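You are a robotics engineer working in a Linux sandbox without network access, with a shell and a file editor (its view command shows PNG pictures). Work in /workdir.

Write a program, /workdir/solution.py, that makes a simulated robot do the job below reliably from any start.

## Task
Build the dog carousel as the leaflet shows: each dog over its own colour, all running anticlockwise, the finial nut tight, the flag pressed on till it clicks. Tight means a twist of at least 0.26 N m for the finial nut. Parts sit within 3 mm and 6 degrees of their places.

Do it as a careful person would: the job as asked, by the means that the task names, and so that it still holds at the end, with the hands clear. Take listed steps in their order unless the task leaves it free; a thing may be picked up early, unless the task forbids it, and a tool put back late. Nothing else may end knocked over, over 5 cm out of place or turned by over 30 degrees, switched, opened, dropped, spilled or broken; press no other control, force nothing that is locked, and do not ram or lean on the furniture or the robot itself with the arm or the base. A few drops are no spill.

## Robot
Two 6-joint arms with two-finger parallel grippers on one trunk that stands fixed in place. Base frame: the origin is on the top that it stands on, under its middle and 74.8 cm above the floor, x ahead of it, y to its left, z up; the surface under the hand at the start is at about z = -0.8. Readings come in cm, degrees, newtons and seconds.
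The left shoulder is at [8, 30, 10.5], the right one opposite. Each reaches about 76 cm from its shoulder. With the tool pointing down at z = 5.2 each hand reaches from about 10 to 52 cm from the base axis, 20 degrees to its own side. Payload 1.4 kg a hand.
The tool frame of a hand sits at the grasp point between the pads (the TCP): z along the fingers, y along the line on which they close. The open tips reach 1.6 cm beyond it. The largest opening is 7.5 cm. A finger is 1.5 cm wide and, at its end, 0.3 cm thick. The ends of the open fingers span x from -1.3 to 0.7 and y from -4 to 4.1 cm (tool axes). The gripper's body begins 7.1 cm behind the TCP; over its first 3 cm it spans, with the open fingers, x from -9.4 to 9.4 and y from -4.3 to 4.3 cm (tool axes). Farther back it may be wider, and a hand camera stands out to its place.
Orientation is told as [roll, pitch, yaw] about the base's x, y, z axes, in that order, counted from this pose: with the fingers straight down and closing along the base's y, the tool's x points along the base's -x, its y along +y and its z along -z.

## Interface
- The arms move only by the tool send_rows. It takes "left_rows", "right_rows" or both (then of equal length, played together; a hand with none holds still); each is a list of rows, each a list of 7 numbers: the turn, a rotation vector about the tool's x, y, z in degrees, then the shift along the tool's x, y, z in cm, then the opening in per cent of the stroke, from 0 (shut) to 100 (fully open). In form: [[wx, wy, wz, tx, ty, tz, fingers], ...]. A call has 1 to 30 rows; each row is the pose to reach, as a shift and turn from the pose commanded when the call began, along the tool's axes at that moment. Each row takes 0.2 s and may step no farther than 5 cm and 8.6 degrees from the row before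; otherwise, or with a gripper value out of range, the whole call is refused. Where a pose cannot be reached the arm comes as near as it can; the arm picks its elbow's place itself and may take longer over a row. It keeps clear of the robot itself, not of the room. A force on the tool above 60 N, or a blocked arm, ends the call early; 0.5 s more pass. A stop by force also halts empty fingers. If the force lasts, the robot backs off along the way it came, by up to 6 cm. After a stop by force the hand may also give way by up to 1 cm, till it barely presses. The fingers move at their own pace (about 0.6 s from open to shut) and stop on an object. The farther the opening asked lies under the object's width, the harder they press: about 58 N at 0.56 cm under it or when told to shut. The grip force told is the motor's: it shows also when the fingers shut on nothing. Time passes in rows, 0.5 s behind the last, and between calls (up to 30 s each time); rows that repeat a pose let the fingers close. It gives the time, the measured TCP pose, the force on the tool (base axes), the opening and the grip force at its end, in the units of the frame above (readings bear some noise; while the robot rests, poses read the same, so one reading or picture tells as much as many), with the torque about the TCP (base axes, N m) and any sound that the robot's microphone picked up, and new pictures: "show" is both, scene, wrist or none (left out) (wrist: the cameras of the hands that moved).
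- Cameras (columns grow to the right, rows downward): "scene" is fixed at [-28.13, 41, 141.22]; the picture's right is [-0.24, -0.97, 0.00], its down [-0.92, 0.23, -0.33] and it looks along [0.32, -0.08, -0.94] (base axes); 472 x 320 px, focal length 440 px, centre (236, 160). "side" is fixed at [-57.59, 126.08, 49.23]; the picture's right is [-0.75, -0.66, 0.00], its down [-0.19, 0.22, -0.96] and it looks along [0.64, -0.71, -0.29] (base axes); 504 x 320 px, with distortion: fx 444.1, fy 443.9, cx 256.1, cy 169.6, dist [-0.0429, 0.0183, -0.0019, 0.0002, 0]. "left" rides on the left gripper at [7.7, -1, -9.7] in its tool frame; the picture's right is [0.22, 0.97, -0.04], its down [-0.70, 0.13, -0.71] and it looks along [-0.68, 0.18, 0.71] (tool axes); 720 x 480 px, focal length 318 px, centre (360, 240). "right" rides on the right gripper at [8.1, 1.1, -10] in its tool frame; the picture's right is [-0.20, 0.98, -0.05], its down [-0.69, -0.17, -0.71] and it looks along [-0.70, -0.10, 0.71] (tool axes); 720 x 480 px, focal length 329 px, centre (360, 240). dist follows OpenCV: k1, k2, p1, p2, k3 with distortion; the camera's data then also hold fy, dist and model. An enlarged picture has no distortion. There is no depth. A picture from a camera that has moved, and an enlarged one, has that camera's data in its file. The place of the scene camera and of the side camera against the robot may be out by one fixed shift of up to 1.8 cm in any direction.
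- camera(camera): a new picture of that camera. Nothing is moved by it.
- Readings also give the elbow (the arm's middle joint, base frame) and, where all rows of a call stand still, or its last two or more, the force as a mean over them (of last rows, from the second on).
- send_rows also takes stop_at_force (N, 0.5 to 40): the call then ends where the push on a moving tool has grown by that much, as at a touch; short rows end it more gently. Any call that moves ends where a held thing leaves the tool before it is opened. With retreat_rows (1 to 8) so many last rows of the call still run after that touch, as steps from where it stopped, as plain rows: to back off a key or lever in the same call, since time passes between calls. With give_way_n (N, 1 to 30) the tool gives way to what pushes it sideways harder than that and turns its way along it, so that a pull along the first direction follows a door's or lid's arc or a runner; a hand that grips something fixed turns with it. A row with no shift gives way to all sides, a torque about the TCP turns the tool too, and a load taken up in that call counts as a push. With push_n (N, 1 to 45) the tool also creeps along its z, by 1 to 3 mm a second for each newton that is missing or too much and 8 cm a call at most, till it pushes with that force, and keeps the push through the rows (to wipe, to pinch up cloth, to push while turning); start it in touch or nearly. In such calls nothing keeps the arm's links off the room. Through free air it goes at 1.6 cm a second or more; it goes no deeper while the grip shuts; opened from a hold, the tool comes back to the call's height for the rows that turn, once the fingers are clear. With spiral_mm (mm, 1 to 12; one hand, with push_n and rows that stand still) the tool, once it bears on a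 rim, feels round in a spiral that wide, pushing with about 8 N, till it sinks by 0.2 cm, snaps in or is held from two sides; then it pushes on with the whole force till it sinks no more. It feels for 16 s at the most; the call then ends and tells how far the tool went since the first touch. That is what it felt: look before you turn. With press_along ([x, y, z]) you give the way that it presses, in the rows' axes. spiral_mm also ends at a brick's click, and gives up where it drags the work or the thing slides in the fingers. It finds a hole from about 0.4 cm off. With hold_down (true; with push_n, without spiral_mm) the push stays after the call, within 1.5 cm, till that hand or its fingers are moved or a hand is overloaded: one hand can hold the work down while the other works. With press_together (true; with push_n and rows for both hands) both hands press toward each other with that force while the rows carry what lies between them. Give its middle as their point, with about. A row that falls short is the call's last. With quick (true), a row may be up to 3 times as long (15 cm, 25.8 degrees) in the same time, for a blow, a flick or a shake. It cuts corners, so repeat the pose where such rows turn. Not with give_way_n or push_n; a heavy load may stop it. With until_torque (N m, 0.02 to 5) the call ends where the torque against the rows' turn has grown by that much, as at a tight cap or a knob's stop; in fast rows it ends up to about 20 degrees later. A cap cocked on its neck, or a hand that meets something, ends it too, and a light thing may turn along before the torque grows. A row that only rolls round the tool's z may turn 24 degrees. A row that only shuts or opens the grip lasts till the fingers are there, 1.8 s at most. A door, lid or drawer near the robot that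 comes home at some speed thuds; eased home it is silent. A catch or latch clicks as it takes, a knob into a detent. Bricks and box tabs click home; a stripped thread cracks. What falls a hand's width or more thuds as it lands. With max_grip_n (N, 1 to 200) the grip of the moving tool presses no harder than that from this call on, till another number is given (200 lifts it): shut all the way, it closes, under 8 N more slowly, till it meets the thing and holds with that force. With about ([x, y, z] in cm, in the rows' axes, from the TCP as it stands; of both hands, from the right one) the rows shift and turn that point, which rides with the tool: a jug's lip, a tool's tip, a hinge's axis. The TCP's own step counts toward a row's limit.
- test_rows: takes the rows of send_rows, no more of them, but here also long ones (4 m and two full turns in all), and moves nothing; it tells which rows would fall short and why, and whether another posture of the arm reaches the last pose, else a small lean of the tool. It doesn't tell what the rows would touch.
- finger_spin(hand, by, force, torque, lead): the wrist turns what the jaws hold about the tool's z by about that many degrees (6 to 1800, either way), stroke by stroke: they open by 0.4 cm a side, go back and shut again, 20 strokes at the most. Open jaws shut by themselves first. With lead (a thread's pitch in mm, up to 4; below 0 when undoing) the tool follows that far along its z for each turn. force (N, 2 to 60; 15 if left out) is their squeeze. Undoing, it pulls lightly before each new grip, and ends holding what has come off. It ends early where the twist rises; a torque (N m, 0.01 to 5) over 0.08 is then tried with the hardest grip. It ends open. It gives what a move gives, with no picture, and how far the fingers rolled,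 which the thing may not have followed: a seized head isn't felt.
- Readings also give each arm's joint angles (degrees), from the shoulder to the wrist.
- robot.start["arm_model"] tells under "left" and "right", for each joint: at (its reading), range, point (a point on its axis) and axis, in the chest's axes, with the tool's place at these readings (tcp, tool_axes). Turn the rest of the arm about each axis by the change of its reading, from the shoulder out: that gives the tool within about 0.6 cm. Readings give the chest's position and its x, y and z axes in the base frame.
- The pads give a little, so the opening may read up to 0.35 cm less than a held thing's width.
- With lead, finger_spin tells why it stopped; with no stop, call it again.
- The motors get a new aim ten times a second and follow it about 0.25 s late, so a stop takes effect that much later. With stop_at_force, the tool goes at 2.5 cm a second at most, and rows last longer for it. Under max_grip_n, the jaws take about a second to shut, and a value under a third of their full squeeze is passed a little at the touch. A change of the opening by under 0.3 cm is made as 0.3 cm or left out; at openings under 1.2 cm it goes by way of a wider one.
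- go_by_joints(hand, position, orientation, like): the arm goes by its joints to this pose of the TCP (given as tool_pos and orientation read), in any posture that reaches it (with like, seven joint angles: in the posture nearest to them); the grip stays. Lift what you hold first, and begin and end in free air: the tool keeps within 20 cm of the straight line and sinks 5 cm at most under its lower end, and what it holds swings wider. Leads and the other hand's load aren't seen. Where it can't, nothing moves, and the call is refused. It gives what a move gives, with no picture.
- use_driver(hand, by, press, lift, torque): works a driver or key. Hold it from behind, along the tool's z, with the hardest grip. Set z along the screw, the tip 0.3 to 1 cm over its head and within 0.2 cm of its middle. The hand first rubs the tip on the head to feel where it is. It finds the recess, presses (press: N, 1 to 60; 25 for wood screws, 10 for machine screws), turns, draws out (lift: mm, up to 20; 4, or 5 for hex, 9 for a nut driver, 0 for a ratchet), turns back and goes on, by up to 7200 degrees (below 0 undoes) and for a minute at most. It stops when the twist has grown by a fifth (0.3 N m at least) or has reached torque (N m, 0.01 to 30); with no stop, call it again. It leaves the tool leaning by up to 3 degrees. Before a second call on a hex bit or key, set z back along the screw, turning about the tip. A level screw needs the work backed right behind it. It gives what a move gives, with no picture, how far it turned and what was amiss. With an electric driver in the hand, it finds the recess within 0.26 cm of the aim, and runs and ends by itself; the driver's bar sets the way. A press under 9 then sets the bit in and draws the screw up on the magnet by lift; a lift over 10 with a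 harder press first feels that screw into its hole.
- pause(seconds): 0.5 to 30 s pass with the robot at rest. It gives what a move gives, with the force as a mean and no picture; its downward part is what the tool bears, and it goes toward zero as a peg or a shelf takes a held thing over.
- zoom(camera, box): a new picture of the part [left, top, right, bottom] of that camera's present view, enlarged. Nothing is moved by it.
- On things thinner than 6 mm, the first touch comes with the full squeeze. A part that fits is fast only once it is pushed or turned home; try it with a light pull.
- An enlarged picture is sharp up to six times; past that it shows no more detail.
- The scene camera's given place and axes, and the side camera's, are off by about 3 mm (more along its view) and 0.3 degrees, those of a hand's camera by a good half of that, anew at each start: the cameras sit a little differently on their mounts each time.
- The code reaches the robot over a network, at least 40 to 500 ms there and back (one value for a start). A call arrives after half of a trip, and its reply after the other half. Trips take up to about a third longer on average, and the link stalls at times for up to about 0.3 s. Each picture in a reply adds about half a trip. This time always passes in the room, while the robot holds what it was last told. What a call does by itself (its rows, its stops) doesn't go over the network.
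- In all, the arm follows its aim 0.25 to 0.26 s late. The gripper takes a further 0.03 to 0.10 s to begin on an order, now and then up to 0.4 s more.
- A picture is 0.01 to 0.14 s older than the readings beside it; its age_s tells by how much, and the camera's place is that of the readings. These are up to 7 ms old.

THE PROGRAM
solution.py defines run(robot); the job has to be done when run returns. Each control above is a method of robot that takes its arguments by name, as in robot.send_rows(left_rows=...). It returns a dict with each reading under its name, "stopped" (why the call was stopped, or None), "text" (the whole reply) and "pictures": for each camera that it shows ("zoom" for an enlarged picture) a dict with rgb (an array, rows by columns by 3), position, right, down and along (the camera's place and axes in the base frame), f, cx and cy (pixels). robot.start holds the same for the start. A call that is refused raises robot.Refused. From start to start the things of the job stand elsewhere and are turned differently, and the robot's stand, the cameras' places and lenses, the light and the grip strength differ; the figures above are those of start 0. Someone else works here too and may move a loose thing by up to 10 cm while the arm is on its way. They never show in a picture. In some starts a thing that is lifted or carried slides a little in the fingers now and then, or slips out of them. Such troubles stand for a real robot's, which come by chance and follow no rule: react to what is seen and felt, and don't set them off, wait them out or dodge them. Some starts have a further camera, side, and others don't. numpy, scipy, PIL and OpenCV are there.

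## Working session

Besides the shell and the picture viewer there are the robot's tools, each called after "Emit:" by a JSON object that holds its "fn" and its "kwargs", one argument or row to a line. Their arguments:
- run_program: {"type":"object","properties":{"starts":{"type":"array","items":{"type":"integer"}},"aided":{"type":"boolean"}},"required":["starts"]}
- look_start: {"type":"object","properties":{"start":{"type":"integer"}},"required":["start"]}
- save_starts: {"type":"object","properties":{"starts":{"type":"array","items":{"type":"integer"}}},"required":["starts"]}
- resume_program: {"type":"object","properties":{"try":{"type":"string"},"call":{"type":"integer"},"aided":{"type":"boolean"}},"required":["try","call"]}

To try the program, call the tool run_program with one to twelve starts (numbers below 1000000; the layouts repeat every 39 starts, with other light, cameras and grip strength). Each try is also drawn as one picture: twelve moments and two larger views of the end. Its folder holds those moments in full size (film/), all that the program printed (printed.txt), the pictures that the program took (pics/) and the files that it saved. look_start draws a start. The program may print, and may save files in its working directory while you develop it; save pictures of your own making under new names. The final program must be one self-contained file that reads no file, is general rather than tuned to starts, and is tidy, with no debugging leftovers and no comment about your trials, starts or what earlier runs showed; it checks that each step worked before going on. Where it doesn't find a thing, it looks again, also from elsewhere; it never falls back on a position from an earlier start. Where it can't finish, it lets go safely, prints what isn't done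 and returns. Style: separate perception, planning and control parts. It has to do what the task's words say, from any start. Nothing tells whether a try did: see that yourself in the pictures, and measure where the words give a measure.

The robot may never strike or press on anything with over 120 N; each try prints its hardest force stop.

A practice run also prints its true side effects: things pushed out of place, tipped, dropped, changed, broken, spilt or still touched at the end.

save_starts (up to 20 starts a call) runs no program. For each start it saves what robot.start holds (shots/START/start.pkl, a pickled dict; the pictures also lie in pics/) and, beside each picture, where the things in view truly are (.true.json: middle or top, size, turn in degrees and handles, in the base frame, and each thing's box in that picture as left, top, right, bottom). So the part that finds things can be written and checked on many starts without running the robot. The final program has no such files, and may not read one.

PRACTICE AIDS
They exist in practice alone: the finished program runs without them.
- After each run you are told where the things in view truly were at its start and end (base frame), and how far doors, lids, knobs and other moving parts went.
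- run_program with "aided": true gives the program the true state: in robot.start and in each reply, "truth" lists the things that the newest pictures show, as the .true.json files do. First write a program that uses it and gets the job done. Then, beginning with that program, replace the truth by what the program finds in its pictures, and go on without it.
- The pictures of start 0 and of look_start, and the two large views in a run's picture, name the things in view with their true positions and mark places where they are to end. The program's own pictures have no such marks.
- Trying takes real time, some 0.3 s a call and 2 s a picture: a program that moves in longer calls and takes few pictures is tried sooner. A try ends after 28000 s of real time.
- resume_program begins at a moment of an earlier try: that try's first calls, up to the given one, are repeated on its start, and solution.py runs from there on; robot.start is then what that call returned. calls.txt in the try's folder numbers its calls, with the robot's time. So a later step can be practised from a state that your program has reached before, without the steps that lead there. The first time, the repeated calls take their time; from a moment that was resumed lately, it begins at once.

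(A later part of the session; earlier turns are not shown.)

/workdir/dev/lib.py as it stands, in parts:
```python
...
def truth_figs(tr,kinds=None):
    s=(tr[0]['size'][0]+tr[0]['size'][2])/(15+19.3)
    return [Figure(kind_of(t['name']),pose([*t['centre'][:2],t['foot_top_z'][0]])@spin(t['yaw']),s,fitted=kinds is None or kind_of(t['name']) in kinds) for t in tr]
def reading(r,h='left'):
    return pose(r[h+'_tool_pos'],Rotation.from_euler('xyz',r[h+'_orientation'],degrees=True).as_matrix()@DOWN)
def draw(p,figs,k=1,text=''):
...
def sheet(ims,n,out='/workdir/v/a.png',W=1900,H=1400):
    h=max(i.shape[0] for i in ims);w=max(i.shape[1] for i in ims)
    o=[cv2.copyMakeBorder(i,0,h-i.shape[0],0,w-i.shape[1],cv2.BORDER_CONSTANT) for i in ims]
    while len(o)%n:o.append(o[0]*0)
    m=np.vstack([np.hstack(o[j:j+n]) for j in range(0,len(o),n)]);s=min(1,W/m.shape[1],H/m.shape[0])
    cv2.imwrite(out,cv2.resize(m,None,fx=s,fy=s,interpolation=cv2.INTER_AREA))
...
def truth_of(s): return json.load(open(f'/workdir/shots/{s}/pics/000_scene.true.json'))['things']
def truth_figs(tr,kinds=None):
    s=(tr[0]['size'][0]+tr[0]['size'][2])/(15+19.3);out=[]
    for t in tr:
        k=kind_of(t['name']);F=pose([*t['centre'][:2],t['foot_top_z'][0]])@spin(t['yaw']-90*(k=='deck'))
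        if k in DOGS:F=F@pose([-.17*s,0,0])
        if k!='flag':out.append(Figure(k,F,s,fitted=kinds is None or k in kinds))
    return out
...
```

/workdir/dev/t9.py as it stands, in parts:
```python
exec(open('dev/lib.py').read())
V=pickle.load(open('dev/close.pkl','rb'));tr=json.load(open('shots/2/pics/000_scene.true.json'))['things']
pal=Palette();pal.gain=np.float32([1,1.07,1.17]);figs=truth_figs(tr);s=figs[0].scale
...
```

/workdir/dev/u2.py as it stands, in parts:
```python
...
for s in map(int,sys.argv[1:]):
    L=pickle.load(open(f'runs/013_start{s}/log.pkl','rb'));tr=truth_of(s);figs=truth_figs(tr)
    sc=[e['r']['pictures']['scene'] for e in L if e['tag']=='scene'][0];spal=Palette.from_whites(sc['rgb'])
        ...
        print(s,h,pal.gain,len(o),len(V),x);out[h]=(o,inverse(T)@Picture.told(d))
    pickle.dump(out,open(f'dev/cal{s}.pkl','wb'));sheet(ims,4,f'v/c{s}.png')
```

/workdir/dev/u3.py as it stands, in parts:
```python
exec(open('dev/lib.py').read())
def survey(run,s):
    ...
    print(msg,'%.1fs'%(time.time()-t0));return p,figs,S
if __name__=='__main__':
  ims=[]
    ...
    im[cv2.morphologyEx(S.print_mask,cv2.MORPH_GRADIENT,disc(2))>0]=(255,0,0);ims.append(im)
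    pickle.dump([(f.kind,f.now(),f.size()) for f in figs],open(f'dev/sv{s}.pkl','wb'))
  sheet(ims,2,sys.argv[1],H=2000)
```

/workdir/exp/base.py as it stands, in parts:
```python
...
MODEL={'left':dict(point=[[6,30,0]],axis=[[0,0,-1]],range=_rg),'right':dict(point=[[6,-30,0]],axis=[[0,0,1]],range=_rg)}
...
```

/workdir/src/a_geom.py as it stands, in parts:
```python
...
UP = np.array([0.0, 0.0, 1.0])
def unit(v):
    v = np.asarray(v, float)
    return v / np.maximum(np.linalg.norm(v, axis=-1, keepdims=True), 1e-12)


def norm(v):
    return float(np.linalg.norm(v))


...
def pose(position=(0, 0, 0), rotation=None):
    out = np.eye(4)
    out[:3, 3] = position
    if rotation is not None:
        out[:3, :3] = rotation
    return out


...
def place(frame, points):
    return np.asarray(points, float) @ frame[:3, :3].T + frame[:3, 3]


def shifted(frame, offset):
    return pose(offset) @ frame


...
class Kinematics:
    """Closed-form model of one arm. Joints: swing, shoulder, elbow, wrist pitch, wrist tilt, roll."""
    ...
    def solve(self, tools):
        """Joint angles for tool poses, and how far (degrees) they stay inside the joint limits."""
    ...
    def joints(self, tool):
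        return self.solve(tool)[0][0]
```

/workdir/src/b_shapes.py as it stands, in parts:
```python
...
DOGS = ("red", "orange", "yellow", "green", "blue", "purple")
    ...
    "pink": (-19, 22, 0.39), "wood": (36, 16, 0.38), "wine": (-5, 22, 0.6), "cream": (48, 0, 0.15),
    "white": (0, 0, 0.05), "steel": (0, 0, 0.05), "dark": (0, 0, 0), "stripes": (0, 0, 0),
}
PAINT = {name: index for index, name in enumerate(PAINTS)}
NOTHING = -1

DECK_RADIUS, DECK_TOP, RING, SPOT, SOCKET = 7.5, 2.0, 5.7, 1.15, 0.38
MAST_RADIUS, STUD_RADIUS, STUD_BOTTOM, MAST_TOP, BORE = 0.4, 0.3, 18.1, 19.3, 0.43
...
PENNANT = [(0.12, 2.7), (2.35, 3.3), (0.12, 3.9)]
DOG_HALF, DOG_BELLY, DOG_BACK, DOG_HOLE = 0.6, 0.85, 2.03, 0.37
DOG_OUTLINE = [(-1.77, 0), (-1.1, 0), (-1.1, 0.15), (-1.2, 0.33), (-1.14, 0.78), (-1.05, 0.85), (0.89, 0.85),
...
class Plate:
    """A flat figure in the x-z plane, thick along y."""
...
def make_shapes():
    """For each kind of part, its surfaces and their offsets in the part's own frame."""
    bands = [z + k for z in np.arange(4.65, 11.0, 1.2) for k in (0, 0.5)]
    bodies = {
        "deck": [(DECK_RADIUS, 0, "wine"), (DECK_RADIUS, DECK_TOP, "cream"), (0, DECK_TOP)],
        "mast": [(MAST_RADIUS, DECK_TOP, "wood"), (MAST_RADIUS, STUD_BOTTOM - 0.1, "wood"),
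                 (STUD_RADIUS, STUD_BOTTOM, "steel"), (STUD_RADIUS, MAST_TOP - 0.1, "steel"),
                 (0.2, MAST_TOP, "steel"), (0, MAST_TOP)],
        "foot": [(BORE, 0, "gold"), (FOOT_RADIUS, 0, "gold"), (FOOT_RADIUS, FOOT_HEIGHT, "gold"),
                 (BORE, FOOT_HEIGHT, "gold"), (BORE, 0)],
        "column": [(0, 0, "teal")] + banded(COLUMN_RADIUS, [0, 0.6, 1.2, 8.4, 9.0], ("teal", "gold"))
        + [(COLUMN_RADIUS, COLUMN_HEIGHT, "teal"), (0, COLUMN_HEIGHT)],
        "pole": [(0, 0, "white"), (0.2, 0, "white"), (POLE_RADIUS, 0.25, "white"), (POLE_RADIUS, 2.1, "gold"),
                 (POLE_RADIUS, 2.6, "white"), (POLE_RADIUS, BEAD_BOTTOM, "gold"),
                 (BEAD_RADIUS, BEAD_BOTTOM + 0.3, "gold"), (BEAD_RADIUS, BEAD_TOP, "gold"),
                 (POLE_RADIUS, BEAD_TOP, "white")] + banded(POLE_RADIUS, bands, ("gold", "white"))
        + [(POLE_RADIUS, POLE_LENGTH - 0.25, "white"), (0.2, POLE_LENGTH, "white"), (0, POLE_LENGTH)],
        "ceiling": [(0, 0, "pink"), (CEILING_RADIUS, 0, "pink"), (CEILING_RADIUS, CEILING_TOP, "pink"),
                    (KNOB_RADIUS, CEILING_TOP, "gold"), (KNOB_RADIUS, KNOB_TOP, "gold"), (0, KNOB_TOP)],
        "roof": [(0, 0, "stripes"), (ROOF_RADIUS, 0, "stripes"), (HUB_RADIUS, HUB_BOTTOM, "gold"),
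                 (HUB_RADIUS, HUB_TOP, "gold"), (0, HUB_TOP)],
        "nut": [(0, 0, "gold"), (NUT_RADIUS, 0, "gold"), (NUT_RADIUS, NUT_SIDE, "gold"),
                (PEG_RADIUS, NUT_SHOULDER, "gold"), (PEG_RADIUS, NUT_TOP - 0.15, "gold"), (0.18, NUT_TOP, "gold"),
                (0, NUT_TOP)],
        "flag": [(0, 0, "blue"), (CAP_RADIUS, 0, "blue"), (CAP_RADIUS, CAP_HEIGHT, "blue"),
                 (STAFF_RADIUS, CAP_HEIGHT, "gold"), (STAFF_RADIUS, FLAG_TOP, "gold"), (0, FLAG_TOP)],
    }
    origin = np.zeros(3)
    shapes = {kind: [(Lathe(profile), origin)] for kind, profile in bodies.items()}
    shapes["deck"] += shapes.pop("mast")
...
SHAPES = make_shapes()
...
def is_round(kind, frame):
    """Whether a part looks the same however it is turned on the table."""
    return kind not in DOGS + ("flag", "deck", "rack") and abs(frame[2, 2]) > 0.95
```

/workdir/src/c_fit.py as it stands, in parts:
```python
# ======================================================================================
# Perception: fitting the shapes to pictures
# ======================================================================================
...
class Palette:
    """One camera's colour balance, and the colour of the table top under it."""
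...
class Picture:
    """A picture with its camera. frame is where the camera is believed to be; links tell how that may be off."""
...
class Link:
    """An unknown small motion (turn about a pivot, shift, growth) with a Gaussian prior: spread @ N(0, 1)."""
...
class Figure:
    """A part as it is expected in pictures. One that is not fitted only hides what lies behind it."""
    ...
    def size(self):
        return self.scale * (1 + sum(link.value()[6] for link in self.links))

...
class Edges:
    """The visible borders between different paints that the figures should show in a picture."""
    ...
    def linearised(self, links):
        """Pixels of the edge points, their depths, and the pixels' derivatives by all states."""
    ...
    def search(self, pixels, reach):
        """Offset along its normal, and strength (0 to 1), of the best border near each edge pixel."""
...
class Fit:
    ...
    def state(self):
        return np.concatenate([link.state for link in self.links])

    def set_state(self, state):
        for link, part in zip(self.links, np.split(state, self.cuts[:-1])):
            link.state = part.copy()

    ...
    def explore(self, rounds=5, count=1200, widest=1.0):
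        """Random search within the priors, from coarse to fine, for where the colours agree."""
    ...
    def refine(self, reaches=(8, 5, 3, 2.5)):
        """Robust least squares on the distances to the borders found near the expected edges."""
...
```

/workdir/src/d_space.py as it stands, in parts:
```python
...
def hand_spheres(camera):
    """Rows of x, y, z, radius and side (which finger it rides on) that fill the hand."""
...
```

View /workdir/v/a.png

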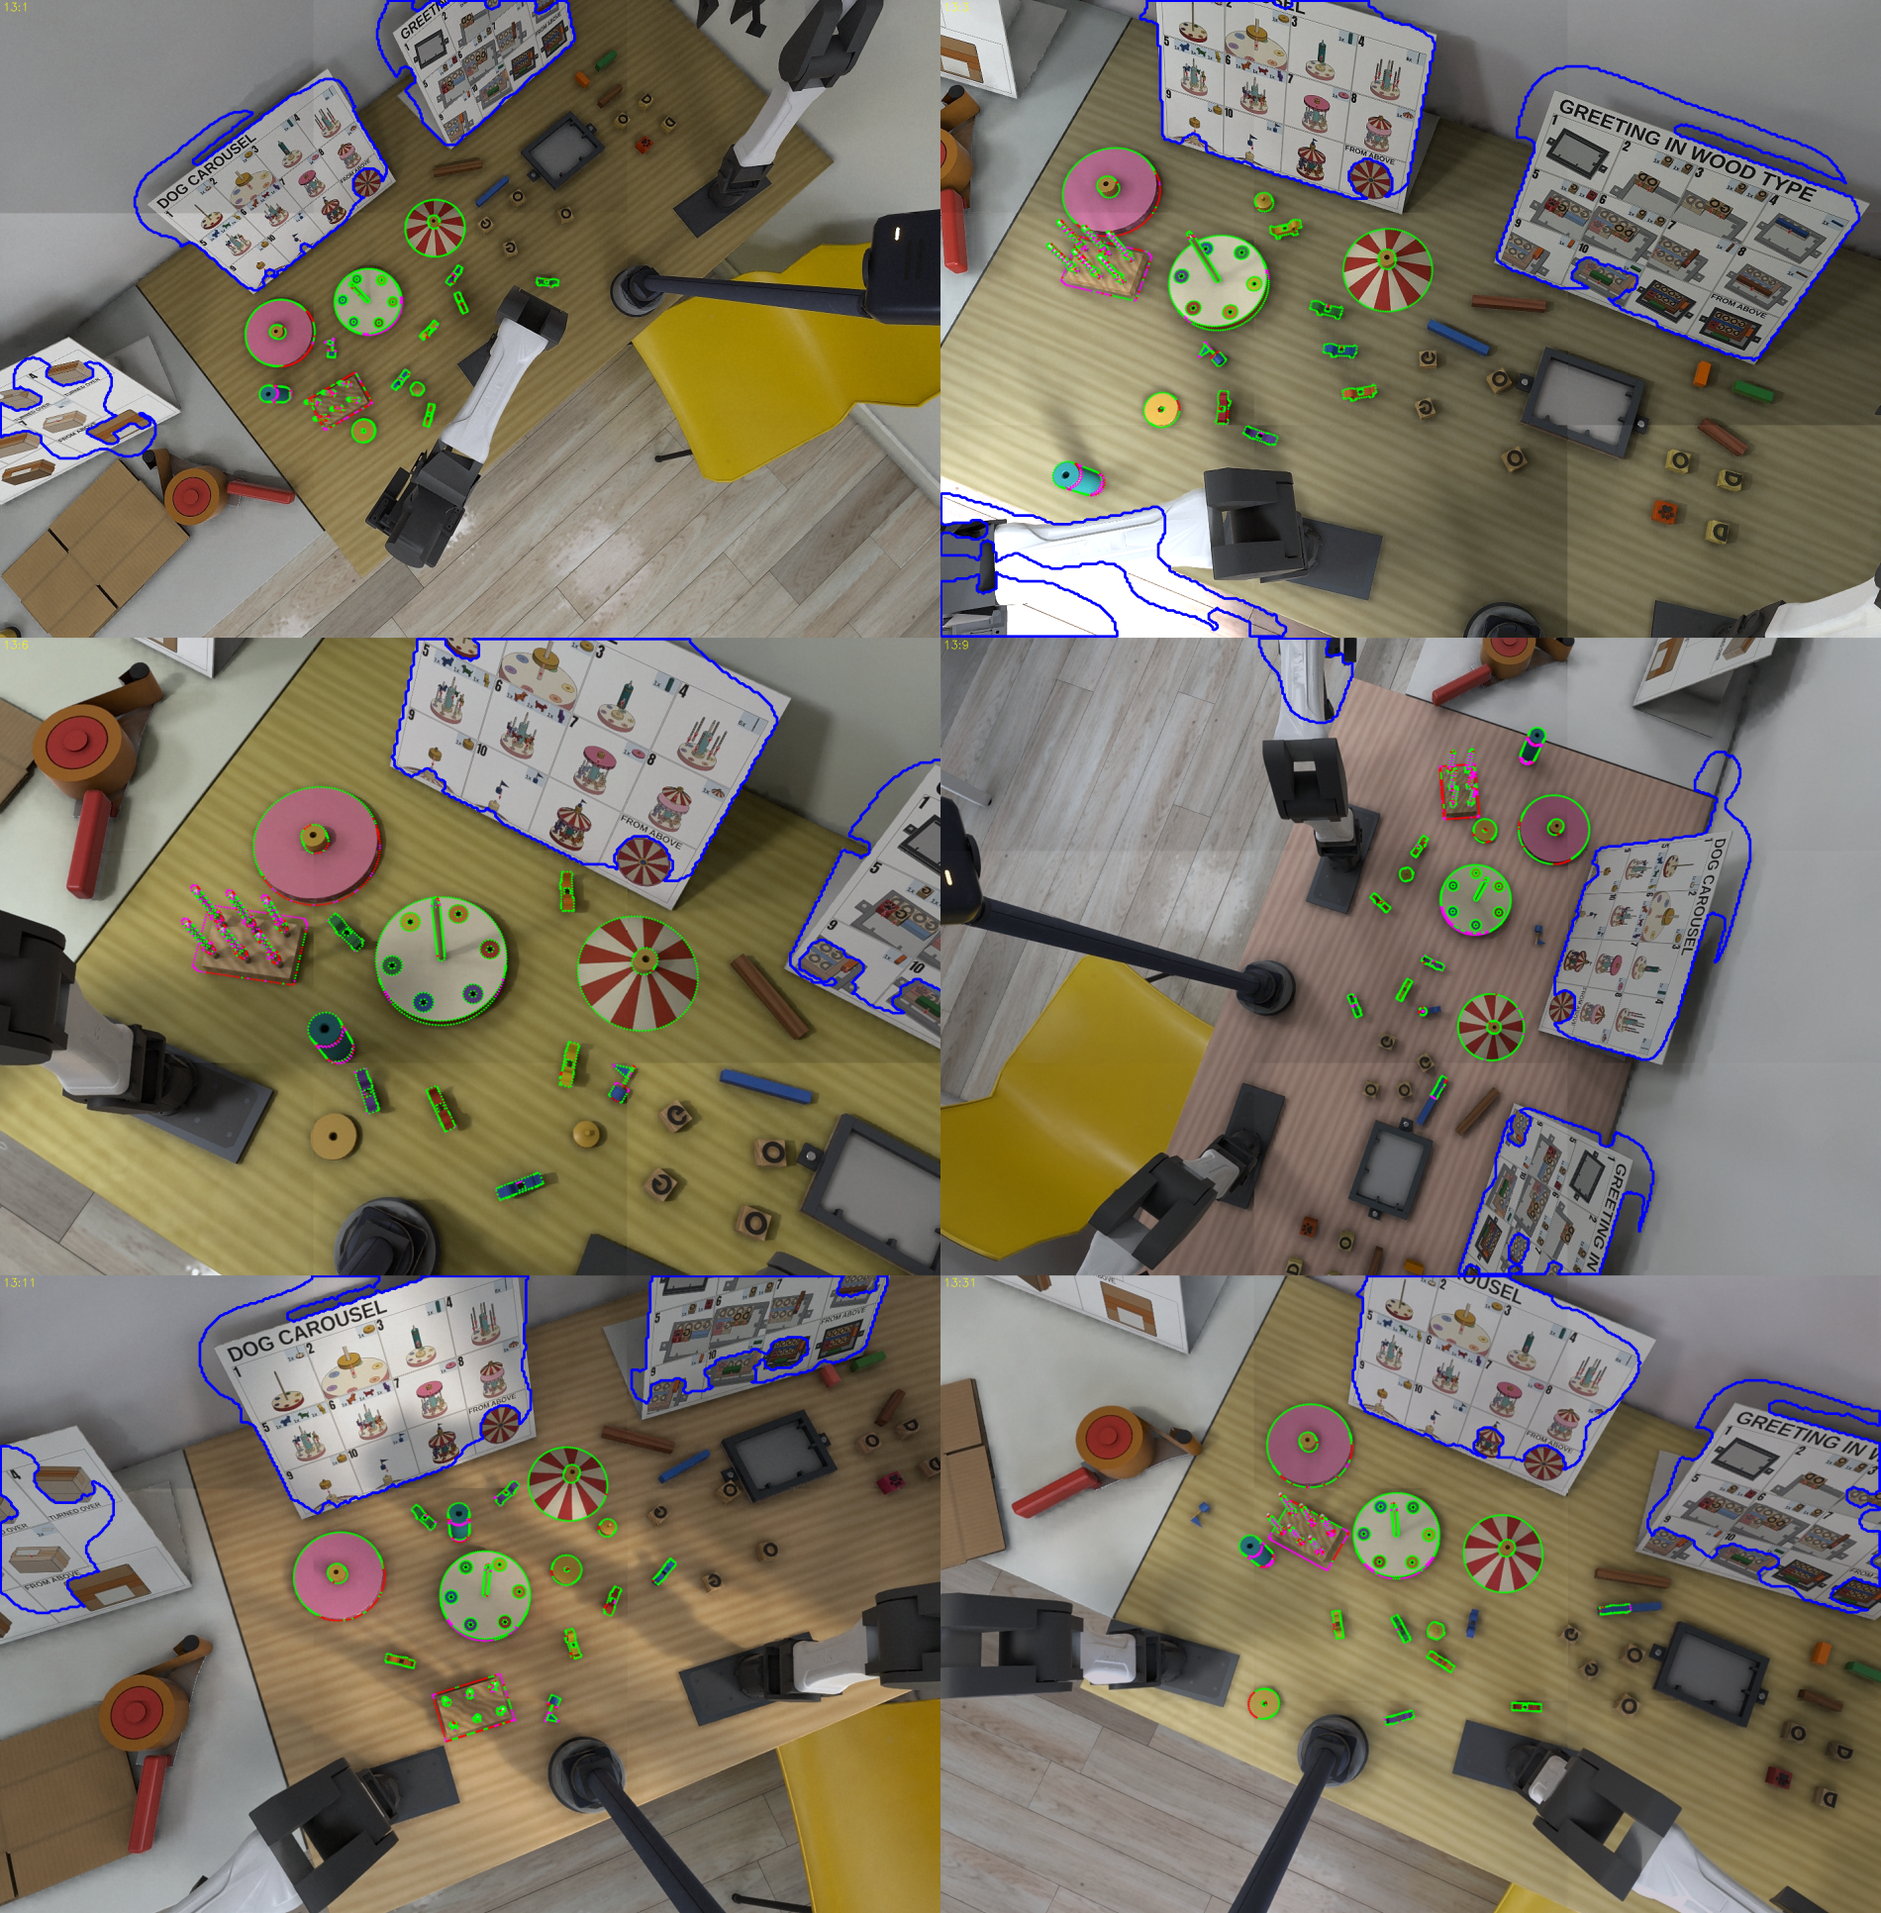

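```bash
cd /workdir && cat > dev/ba.py <<'E'
exec(open('dev/lib.py').read())
import re
SRC=open('src/b_shapes.py').read()
def load(s):
    tr=truth_of(s);figs=truth_figs(tr);k=figs[0].scale
    if s==2:
        pal=Palette([1,1.07,1.17]);ps=[]
        for F,ds in pickle.load(open('dev/close.pkl','rb')):
            lk=Link(F[:3,3]+14*F[:3,2],[1,1,1,.5,.5,.5]);ps+=[Picture(d,pal,F,[lk]) for d in ds]
        figs.append(Figure('nut',pose([42.5,-1,-.9]),k));extra=[]
        f=figs[-1];f.links=[Link(f.frame[:3,3],[0,0,0,1,1,0])];Fit([Picture(d,pal,F) for F,ds in pickle.load(open('dev/close.pkl','rb'))[7:8] for d in ds],[f]).explore().refine();f.frame=f.now()
        sv=pickle.load(open('dev/sv119.pkl','rb'))
    else:
        L=pickle.load(open(f'runs/013_start{s}/log.pkl','rb'));o,C=pickle.load(open(f'dev/cal{s}.pkl','rb'))['left'];K=Kinematics(MODEL['left']);ps=[]
        pal=Palette({1:[1.01,1.05,.94],3:[.92,1,1.08],11:[.97,1.02,1.01],9:[.98,1.02,1.01],6:[.85,.99,1.16],31:[.98,1.04,.98]}[s]);M={tuple(x[0]):x[2] for x in o}
        for e in L:
            if e.get('hand')=='left' and 'cmd' in e: q=tuple(K.joints(reading(e['r'])))
            if e.get('hand')=='left' and e['tag'] in('look','near') and q in M:
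                H=hand_spheres([8,0,-10])[:-16];H[:,1]+=H[:,4]*3.75;H=np.c_[place(M[q],H[:,:3]),H[:,3]+.25]
                ps.append(Picture(e['r']['pictures']['left'],pal,M[q]@C,[Link(M[q][:3,3],[2,2,2,1,1,1])],H));ps[-1].q=q
        sv=pickle.load(open(f'dev/sv{s}.pkl','rb'))
    off=figs[0].frame[:3,3]-sv[0][1][:3,3]
    figs+=[Figure(n,shifted(F,off),k) for n,F,_ in sv if n in('purple','nut','flag','rack') and not(s==9 and n=='flag')]
    for i,f in enumerate(figs):
        f.links=[Link(f.frame[:3,3],{'pole':[1,1,0,.1,.1,0],'flag':[5,5,5,.3,.3,.1]}.get(f.kind,[0,0,0 if is_round(f.kind,f.frame) else 1 if i<16 else 4]+[.04 if i<16 else .4]*2+[0]))]
    return ps,figs
def step(s,ps,figs,names,reach):
    """normal equations over shape parameters, own parameters eliminated"""
    F=Fit(ps,figs);n=F.cuts[-1]+1;m=len(names);H=np.zeros((n+m,n+m));g=np.zeros(n+m);st={}
    for p in ps:
        e=Edges(p,figs)
        if len(e.owner)<10:continue
        links=[k for k in F.links if k in p.links or any(k in figs[i].links for i in set(e.owner))]
        idx=np.concatenate([np.arange(F.cuts[F.links.index(k)]-len(k.state),F.cuts[F.links.index(k)]) for k in links]+[np.arange(n-1,n+m)])
        u,d,sl=e.linearised(links);fine=np.hypot(1,.015*p.f/d);miss,w=e.search(u,reach*np.median(fine))
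        J=(e.normal[:,:,None]*sl).sum(1)
        nw=(np.c_[p.f*e.normal,-((u-p.centre)*e.normal).sum(1)]/d[:,None])@p.now()[:3,:3].T
        S=np.zeros((len(u),1+m))
        for i in set(e.owner):
            f=figs[i];a=np.flatnonzero(e.owner==i);nl=nw[a]@f.now()[:3,:3]*f.size();x=e.local[a];S[a,0]=(nl*x).sum(1)*.003
            for j,(nm,kinds,fn) in enumerate(names):
                if f.kind in kinds:S[a,1+j]=(fn(x)*nl).sum(1)*.2
            t=st.setdefault(f.kind,[0,0]);t[0]+=((np.abs(miss[a])<1.3*fine[a])&(w[a]>.2)).sum();t[1]+=len(a)
        J=np.c_[J,S];w=w/(1+(miss/fine/(.4*reach))**2)**2/(.7*fine)**2
        H[np.ix_(idx,idx)]+=J.T@(w[:,None]*J);g[idx]+=J.T@(w*miss)
    x0=np.r_[F.state(),(figs[0].scale/truth_figs(truth_of(s))[0].scale-1)/.003];H[:n,:n]+=np.eye(n);g[:n]-=x0
    A=np.linalg.inv(H[:n,:n])
    def apply(ds):
        dx=A@(g[:n]-H[:n,n:]@ds);F.set_state(F.state()+dx[:-1])
        for f in figs:f.scale*=1+.003*dx[-1]
    return H[n:,n:]-H[n:,:n]@A@H[:n,n:],g[n:]-H[n:,:n]@A@g[:n],apply,st,(F,H)
rad=lambda x:np.hypot(x[:,0],x[:,1]);out=lambda x:unit(x*[1,1,0])
def params():
    N=[]
    for kind,si in[('deck',0),('deck',1),('foot',0),('column',0),('pole',0),('ceiling',0),('roof',0),('nut',0),('flag',0)]:
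        S=SHAPES[kind][si][0]
        def wts(x,S=S):
            P=np.c_[rad(x),x[:,2]];V=np.c_[S.r,S.z];D=np.diff(V,axis=0);t=np.clip(((P[:,None]-V[:-1])*D).sum(-1)/(D**2).sum(1),0,1)
            dist=np.linalg.norm(P[:,None]-V[:-1]-t[...,None]*D,axis=-1);b=dist.argmin(1);r=np.arange(len(P));W=np.zeros((len(P),len(V)));W[r,b]=1-t[r,b];W[r,b+1]=t[r,b];return W*(dist.min(1)<.002)[:,None]
        for nm,arr,dr in(('r',S.r,out),('z',S.z,lambda x:UP)):
            for v in np.unique(arr):
                if v>0 and not(si==1 and nm=='z' and v<3):N.append(((kind,si,nm,arr==v),[kind],lambda x,m=arr==v,dr=dr,wts=wts:wts(x)[:,m].sum(1)[:,None]*dr(x)))
    sp=lambda x:(np.abs(rad(x)-RING)<1.4)[:,None]
    cen=lambda x:np.array([o for _,o in SHAPES['deck'][2:]])[np.round(np.degrees(np.arctan2(x[:,1],x[:,0]))/60).astype(int)%6]
    N+=[('ring',['deck'],lambda x:sp(x)*out(cen(x))),('spot',['deck'],lambda x:sp(x)*out(x-cen(x))*(rad(x-cen(x))>.8)[:,None]),('socket',['deck'],lambda x:sp(x)*out(x-cen(x))*(rad(x-cen(x))<.8)[:,None]),('spotz',['deck'],lambda x:sp(x)*UP)]
    R=SHAPES['rack'][0][0]
    N+=[('rackx',['rack'],lambda x:x*[1/R.outline[1,0],0,0]),('racky',['rack'],lambda x:x*[0,1/R.half,0]),('rackz',['rack'],lambda x:x*[0,0,1/R.outline[2,1]])]
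    body=lambda x:~((np.abs(x[:,0])<.4)&(np.abs(x[:,1])<.4))[:,None]
    N+=[('doghalf',DOGS,lambda x:body(x)*x*[0,1/.6,0]),('dogx',DOGS,lambda x:body(x)*x*[.5,0,0]),('dogz',DOGS,lambda x:x*[0,0,1/3]),('holex',DOGS,lambda x:~body(x)*np.array([1,0,0])),('holew',DOGS,lambda x:~body(x)*x*[0,1/.37,0]),('holel',DOGS,lambda x:~body(x)*x*[1/.37,0,0])]
    PL=SHAPES['flag'][1][0]
    def bary(x,k): return (np.linalg.solve(np.c_[PL.outline,np.ones(3)].T,np.c_[x[:,0],x[:,2],np.ones(len(x))].T)[k]*(np.abs(np.abs(x[:,1])-.02)<1e-6))[:,None]
    N+=[(f'pen{k}z',['flag'],lambda x,k=k:bary(x,k)*UP) for k in range(3)]+[('pen1x',['flag'],lambda x:bary(x,1)*np.array([1,0,0]))]
    return N
if __name__=='__main__':
  D={s:load(s) for s in(1,3,11,2)};tot={}
  for it,reach in enumerate((6,10,10,6,4,3)):
    N=params();Rs=[step(s,*D[s],N,reach) for s in D];H=sum(r[0] for r in Rs)+np.eye(len(N));ds=np.linalg.solve(H,sum(r[1] for r in Rs))*(it>0)
    fixed=[n[0] in('doghalf','dogx','dogz','holex','holew','holel','spotz') for n in N];rep=ds*.2;ds[fixed]=0
    for r in Rs:r[2](ds)
    R=SHAPES['rack'][0][0];ro=R.outline.copy();rh=R.half;po=SHAPES['flag'][1][0].outline.copy()
    for (nm,_,_),d in zip(N,ds*.2):
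        if isinstance(nm,tuple): getattr(SHAPES[nm[0]][nm[1]][0],nm[2])[nm[3]]+=d
        elif nm=='ring':
            for _,o in SHAPES['deck'][2:]:o+=d*unit(o*[1,1,0])
        elif nm in('spot','socket'):
            for S,_ in SHAPES['deck'][2:]:S.r[int(nm=='socket')]+=d
        elif nm=='rackx':ro[:,0]+=np.sign(ro[:,0])*d
        elif nm=='racky':rh+=d
        elif nm=='rackz':ro[2:,1]+=d
        elif nm[:3]=='pen':po[int(nm[3]),int(nm[4]=='z')]+=d
    SHAPES['rack'][0]=(Plate(ro,rh,'wood'),np.zeros(3));SHAPES['flag'][1]=(Plate(po,.02,'blue'),np.zeros(3))
    print(it,{k:round(sum(r[3].get(k,[0,0])[0] for r in Rs)/sum(r[3].get(k,[0,0])[1] for r in Rs),2).item() for k in Rs[0][3]},flush=True)
  sd=np.sqrt(np.diag(np.linalg.inv(H)))*.2;last=None
  for (nm,_,_),e,d in zip(N,sd,rep):
    if isinstance(nm,tuple):
        if nm[:3]!=last:print('\n',*nm[:3],end=': ');last=nm[:3]
        print('%.2f%s'%(getattr(SHAPES[nm[0]][nm[1]][0],nm[2])[nm[3]][0],'?'*int(e>.03)),end=' ')
    else: print(nm,'%.3f'%d,end=' ')
  print('\n',ro[2],rh,po.tolist(),SHAPES['deck'][2][1],SHAPES['deck'][2][0].r,[(D[s][1][0].scale,truth_figs(truth_of(s))[0].scale) for s in D],[f.now()[2] for s in D for f in D[s][1] if f.kind=='flag'])
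  ps,figs=D[2];z=[p for p in ps if p.f>400];sheet([draw(z[i],figs) for i in(0,2,4,5,7,9,10,11,12,-1,-2,-8)],4)
E
time python3 dev/ba.py
```

```text
0 {'foot': 0.68, 'column': 0.61, 'ceiling': 0.68, 'pole': 0.31, 'rack': 0.11, 'deck': 0.8, 'blue': 0.67, 'flag': 0.17, 'orange': 0.84, 'nut': 0.37, 'yellow': 0.68, 'roof': 0.67, 'purple': 0.32, 'red': 0.67, 'green': 0.7}
1 {'foot': 0.78, 'column': 0.7, 'ceiling': 0.72, 'pole': 0.46, 'rack': 0.1, 'deck': 0.9, 'blue': 0.78, 'flag': 0.46, 'orange': 0.9, 'nut': 0.48, 'yellow': 0.8, 'roof': 0.69, 'purple': 0.49, 'red': 0.83, 'green': 0.79}
2 {'foot': 0.85, 'column': 0.75, 'pole': 0.61, 'rack': 0.24, 'deck': 0.9, 'ceiling': 0.86, 'blue': 0.8, 'flag': 0.63, 'orange': 0.92, 'nut': 0.61, 'yellow': 0.88, 'roof': 0.73, 'purple': 0.73, 'red': 0.86, 'green': 0.82}
3 {'foot': 0.92, 'column': 0.76, 'pole': 0.68, 'rack': 0.46, 'deck': 0.92, 'ceiling': 0.9, 'blue': 0.82, 'flag': 0.68, 'orange': 0.94, 'nut': 0.64, 'yellow': 0.9, 'roof': 0.79, 'purple': 0.77, 'red': 0.87, 'green': 0.83}
4 {'foot': 0.94, 'column': 0.77, 'pole': 0.7, 'rack': 0.55, 'deck': 0.93, 'ceiling': 0.91, 'blue': 0.82, 'flag': 0.7, 'orange': 0.95, 'nut': 0.67, 'yellow': 0.91, 'roof': 0.82, 'purple': 0.79, 'red': 0.88, 'green': 0.84}
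5 {'foot': 0.94, 'column': 0.77, 'pole': 0.72, 'rack': 0.6, 'deck': 0.93, 'ceiling': 0.91, 'blue': 0.83, 'flag': 0.71, 'orange': 0.95, 'nut': 0.68, 'yellow': 0.92, 'roof': 0.85, 'purple': 0.8, 'red': 0.88, 'green': 0.84}

 deck 0 r: 7.52 
 deck 0 z: 2.14 
 deck 1 r: 0.18 0.28 0.40 
 deck 1 z: 18.10 18.20 19.16 19.29 
 foot 0 r: 0.47 2.48 
 foot 0 z: 0.95 
 column 0 r: 1.69 
 column 0 z: 0.52 1.09 8.44 8.98 9.54 
 pole 0 r: 0.18 0.35 0.58 
 pole 0 z: 0.25? 1.98 2.45 3.02 3.28 3.94 4.58 5.05 5.79 6.26 6.98 7.46 8.18 8.66 9.38 9.86 10.59 11.06 11.58 11.80 
 ceiling 0 r: 1.47 7.48 
 ceiling 0 z: 1.49 3.19 
 roof 0 r: 1.28 6.95 
 roof 0 z: 3.40 4.92 
 nut 0 r: 0.17 0.29 1.38 
 nut 0 z: 1.38 1.90 2.47 2.59 
 flag 0 r: 0.14 0.78 
 flag 0 z: 1.28 4.15 ring 0.000 spot 0.000 socket 0.000 spotz 0.000 rackx -0.031 racky -0.008 rackz -0.010 doghalf 0.002 dogx 0.008 dogz -0.004 holex -0.002 holew 0.001 holel -0.007 pen0z -0.001 pen1z 0.002 pen2z 0.004 pen1x 0.008 
 [5.27 1.93] 3.4546482023095777 [[0.12, 2.7765433334176524], [2.4058660845642503, 3.4231307228276546], [0.12, 4.084902458535267]] [5.71 0.   2.  ] [1.19 0.34 0.  ] [(np.float64(0.9485491326621074), 0.9475218658892129), (np.float64(0.9750173141238979), 0.9737609329446064), (np.float64(0.9325852275163685), 0.9329446064139942), (np.float64(0.9868970912551757), 0.9883381924198253)] [array([-0.31,  0.95,  0.01,  0.53]), array([-0.3 ,  0.95,  0.  ,  0.33]), array([-0.31,  0.95,  0.  ,  0.41]), array([-0.31,  0.95,  0.02, -0.17])]
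real	1m9.036s
user	2m13.128s
sys	0m0.795s
```

View /workdir/v/a.png

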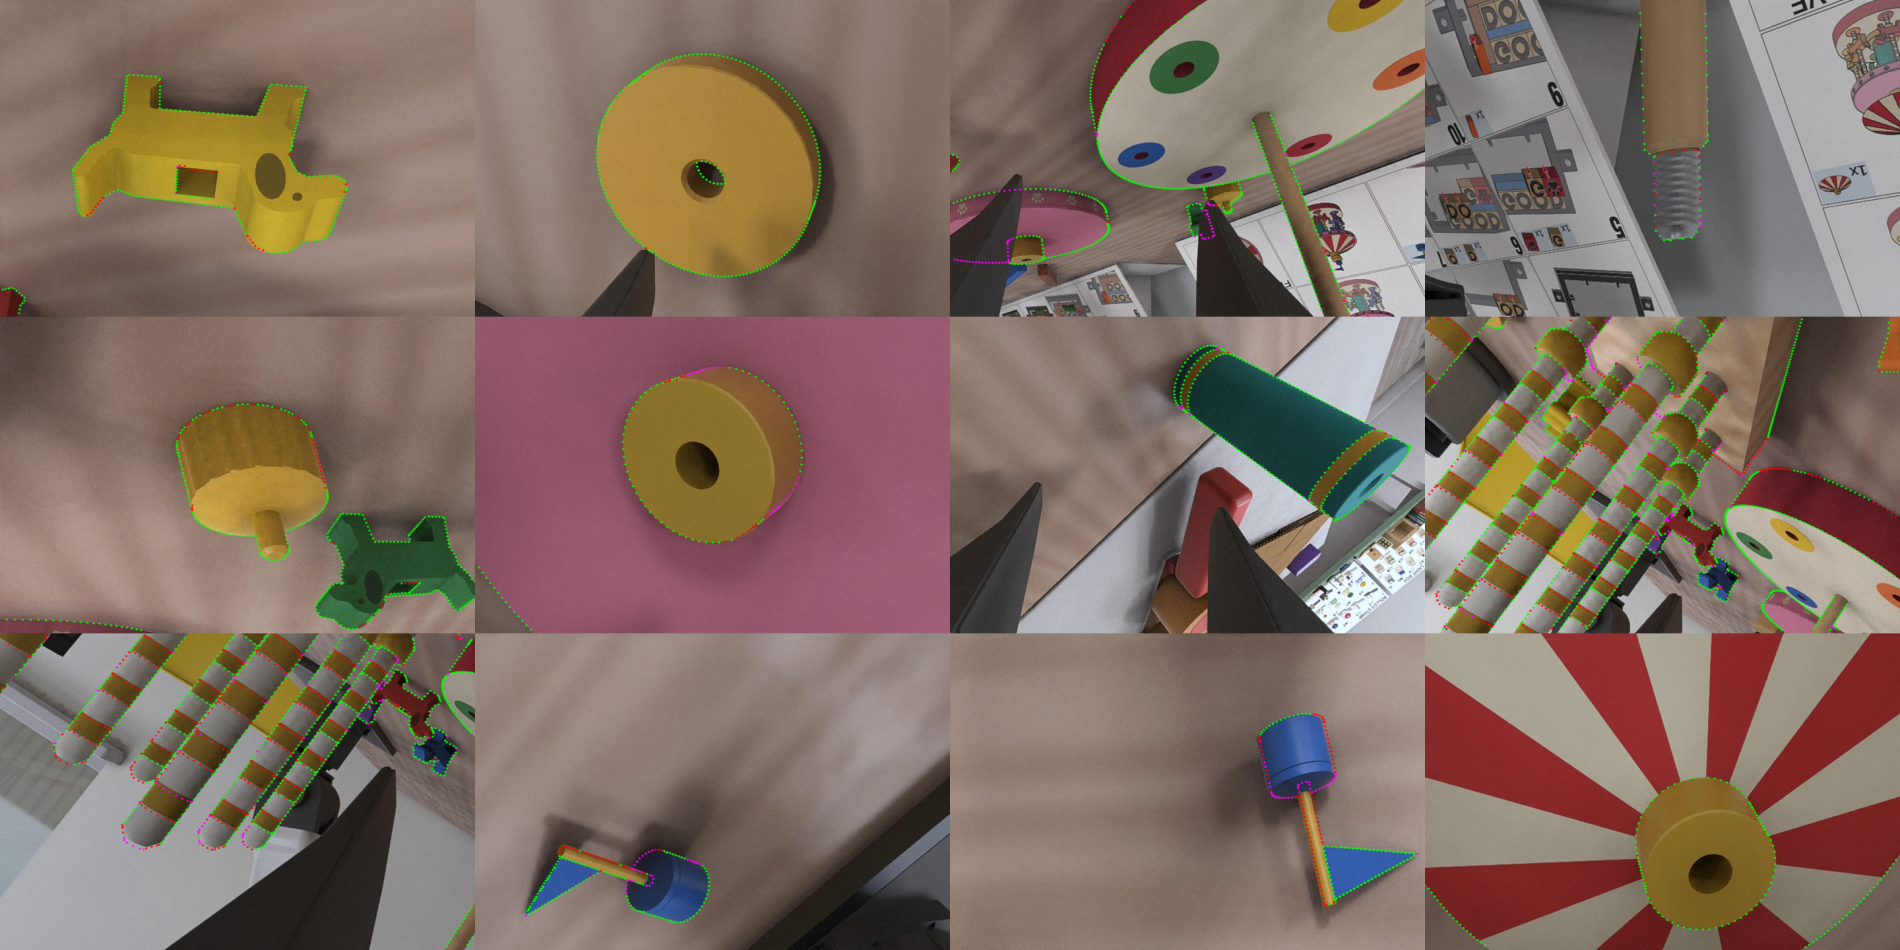

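```bash
cd /workdir && python3 - <<'E'
s=open('src/b_shapes.py').read()
a=s.index('DECK_RADIUS, DECK_TOP');b=s.index('DOG_HALF')
s=s[:a]+'''DECK_RADIUS, DECK_TOP, RING, SPOT, SOCKET = 7.5, 2.2, 5.7, 1.2, 0.36
MAST_RADIUS, STUD_RADIUS, STUD_BOTTOM, MAST_TOP, BORE = 0.4, 0.29, 18.2, 19.3, 0.43
FOOT_RADIUS, FOOT_HEIGHT = 2.49, 0.97
COLUMN_RADIUS, COLUMN_HEIGHT = 1.7, 9.57
POLE_RADIUS, POLE_LENGTH, POLE_SEAT, BEAD_RADIUS, BEAD_BOTTOM, BEAD_TOP = 0.35, 11.8, 0.5, 0.59, 3.0, 3.95
RACK_PITCH, RACK_HALF, RACK_TOP = 3.8, (5.2, 3.4), 2.0
CEILING_RADIUS, CEILING_SEAT, CEILING_TOP, KNOB_RADIUS, KNOB_TOP = 7.5, 1.0, 1.5, 1.48, 3.19
ROOF_RADIUS, HUB_RADIUS, HUB_BOTTOM, HUB_TOP = 6.97, 1.29, 3.4, 4.92
NUT_RADIUS, NUT_SIDE, NUT_SHOULDER, PEG_RADIUS, NUT_TOP = 1.38, 1.4, 1.75, 0.29, 2.6
CAP_RADIUS, CAP_HEIGHT, STAFF_RADIUS, FLAG_TOP = 0.79, 1.3, 0.13, 4.2
PENNANT = [(0.12, 2.8), (2.4, 3.45), (0.12, 4.1)]
'''+s[b:]
s=s.replace('''"stripes": (0, 0, 0),
''','''"stripes": (0, 0, 0),
    "gilt": (43, 14, 0.6),
''')
s=s.replace('np.arange(4.65, 11.0, 1.2) for k in (0, 0.5)','np.arange(4.58, 11.0, 1.2) for k in (0, 0.48)')
s=s.replace('''(FOOT_RADIUS, FOOT_HEIGHT, "gold"),
                 (BORE, FOOT_HEIGHT, "gold"), (BORE, 0)]''','''(FOOT_RADIUS, FOOT_HEIGHT, "gilt"),
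                 (0.52, FOOT_HEIGHT, "gold"), (BORE, FOOT_HEIGHT - 0.1, "gold"), (BORE, 0)]''')
s=s.replace('[0, 0.6, 1.2, 8.4, 9.0]','[0, 0.55, 1.1, 8.45, 9.0]').replace('(0, COLUMN_HEIGHT)]','(BORE, COLUMN_HEIGHT, "dark"), (0, COLUMN_HEIGHT)]')
s=s.replace('(POLE_RADIUS, 2.1, "gold")','(POLE_RADIUS, 1.98, "gold")').replace('(POLE_RADIUS, 2.6, "white")','(POLE_RADIUS, 2.46, "white")')
s=s.replace('(KNOB_RADIUS, KNOB_TOP, "gold"), (0, KNOB_TOP)]','(KNOB_RADIUS, KNOB_TOP, "gilt"), (BORE, KNOB_TOP, "dark"),\n                    (0, KNOB_TOP)]').replace('(HUB_RADIUS, HUB_TOP, "gold"), (0, HUB_TOP)]','(HUB_RADIUS, HUB_TOP, "gilt"), (BORE, HUB_TOP, "dark"), (0, HUB_TOP)]')
s=s.replace('(NUT_RADIUS, NUT_SIDE, "gold")','(NUT_RADIUS, NUT_SIDE, "gilt")')
open('src/b_shapes.py','w').write(s)
s=open('dev/ba.py').read()
s=s.replace("lambda x,m=arr==v,dr=dr,wts=wts:wts(x)[:,m].sum(1)[:,None]*dr(x))","(lambda x:((x[:,2]>1)&(rad(x)>2))[:,None]*UP) if (kind,si,nm)==('deck',0,'z') else lambda x,m=arr==v,dr=dr,wts=wts:wts(x)[:,m].sum(1)[:,None]*dr(x))")
s=s.replace("    SHAPES['rack'][0]=","    for _,o in SHAPES['deck'][2:]:o[2]=SHAPES['deck'][0][0].z[1]\n    SHAPES['rack'][0]=").replace(",('spotz',['deck'],lambda x:sp(x)*UP)","").replace("(6,10,10,6,4,3)","(8,10,8,6,5,4,3,3)").replace("'pole':[1,1,0,.1,.1,0]","'pole':[1,1,0,.1,.1,.05]")
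open('dev/ba.py','w').write(s)
E
time python3 dev/ba.py
```

```text
0 {'foot': 0.67, 'column': 0.63, 'pole': 0.38, 'rack': 0.28, 'deck': 0.59, 'ceiling': 0.66, 'blue': 0.66, 'flag': 0.23, 'orange': 0.83, 'nut': 0.37, 'yellow': 0.67, 'roof': 0.64, 'purple': 0.31, 'red': 0.67, 'green': 0.69}
1 {'foot': 0.83, 'column': 0.73, 'pole': 0.61, 'rack': 0.5, 'deck': 0.92, 'ceiling': 0.84, 'blue': 0.8, 'flag': 0.61, 'orange': 0.94, 'nut': 0.63, 'yellow': 0.87, 'roof': 0.73, 'purple': 0.59, 'red': 0.87, 'green': 0.81}
2 {'foot': 0.89, 'column': 0.76, 'pole': 0.68, 'rack': 0.66, 'deck': 0.94, 'ceiling': 0.86, 'blue': 0.81, 'flag': 0.67, 'orange': 0.95, 'nut': 0.67, 'yellow': 0.9, 'roof': 0.77, 'purple': 0.76, 'red': 0.88, 'green': 0.83}
3 {'foot': 0.92, 'column': 0.76, 'pole': 0.71, 'rack': 0.73, 'deck': 0.95, 'ceiling': 0.88, 'blue': 0.82, 'flag': 0.7, 'orange': 0.95, 'nut': 0.68, 'yellow': 0.91, 'roof': 0.79, 'purple': 0.79, 'red': 0.87, 'green': 0.83}
4 {'foot': 0.93, 'column': 0.76, 'pole': 0.73, 'rack': 0.81, 'deck': 0.95, 'ceiling': 0.89, 'blue': 0.82, 'flag': 0.71, 'orange': 0.96, 'nut': 0.7, 'yellow': 0.91, 'roof': 0.81, 'purple': 0.8, 'red': 0.88, 'green': 0.83}
5 {'foot': 0.94, 'column': 0.76, 'pole': 0.76, 'rack': 0.83, 'deck': 0.95, 'ceiling': 0.89, 'blue': 0.82, 'flag': 0.73, 'orange': 0.96, 'nut': 0.73, 'yellow': 0.91, 'roof': 0.82, 'purple': 0.81, 'red': 0.88, 'green': 0.83}
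6 {'foot': 0.95, 'column': 0.76, 'pole': 0.77, 'rack': 0.84, 'deck': 0.95, 'ceiling': 0.9, 'blue': 0.83, 'flag': 0.73, 'orange': 0.96, 'nut': 0.74, 'yellow': 0.92, 'roof': 0.85, 'purple': 0.81, 'red': 0.88, 'green': 0.84}
7 {'foot': 0.95, 'column': 0.76, 'pole': 0.77, 'rack': 0.84, 'deck': 0.95, 'ceiling': 0.9, 'blue': 0.83, 'flag': 0.73, 'orange': 0.96, 'nut': 0.75, 'yellow': 0.92, 'roof': 0.85, 'purple': 0.81, 'red': 0.88, 'green': 0.84}

 deck 0 r: 7.55 
 deck 0 z: 2.17 
 deck 1 r: 0.20 0.28 0.40 
 deck 1 z: 18.18 18.30 19.26 19.38 
 foot 0 r: 0.43 0.43 2.50 
 foot 0 z: 0.90 0.94 
 column 0 r: 0.43 1.69 
 column 0 z: 0.53 1.10 8.48 9.02 9.59 
 pole 0 r: 0.18 0.35 0.58 
 pole 0 z: 0.25? 1.99 2.47 3.05 3.29 3.98 4.60 5.09 5.81 6.30 7.01 7.50 8.22 8.71 9.43 9.92 10.63 11.12 11.64 11.85 
 ceiling 0 r: 0.41 1.48 7.52 
 ceiling 0 z: 1.49 3.19 
 roof 0 r: 0.41 1.29 7.00 
 roof 0 z: 3.42 4.95 
 nut 0 r: 0.19 0.29 1.40 
 nut 0 z: 1.36 1.67 2.48 2.58 
 flag 0 r: 0.14 0.79 
 flag 0 z: 1.28 4.18 ring -0.003 spot -0.001 socket -0.000 rackx -0.002 racky -0.002 rackz 0.001 doghalf 0.004 dogx 0.015 dogz 0.007 holex -0.001 holew 0.002 holel -0.006 pen0z -0.001 pen1z -0.002 pen2z -0.002 pen1x -0.002 
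 [5.23 1.98] 3.316295457742686 [[0.12, 2.788546195391792], [2.438391961883207, 3.4452115721735153], [0.12, 4.105076708385134]] [5.74 0.   2.17] [1.19 0.34 0.  ] [(np.float64(0.9443218777826323), 0.9475218658892129), (np.float64(0.9708516821049415), 0.9737609329446064), (np.float64(0.9284101470107855), 0.9329446064139942), (np.float64(0.9831432574396607), 0.9883381924198253)] [array([-0.31,  0.95,  0.01,  0.53]), array([-0.3 ,  0.95,  0.  ,  0.34]), array([-0.31,  0.95,  0.  ,  0.4 ]), array([-0.3 ,  0.95,  0.01, -0.12])]
real	1m31.715s
user	2m58.299s
sys	0m0.663s
```

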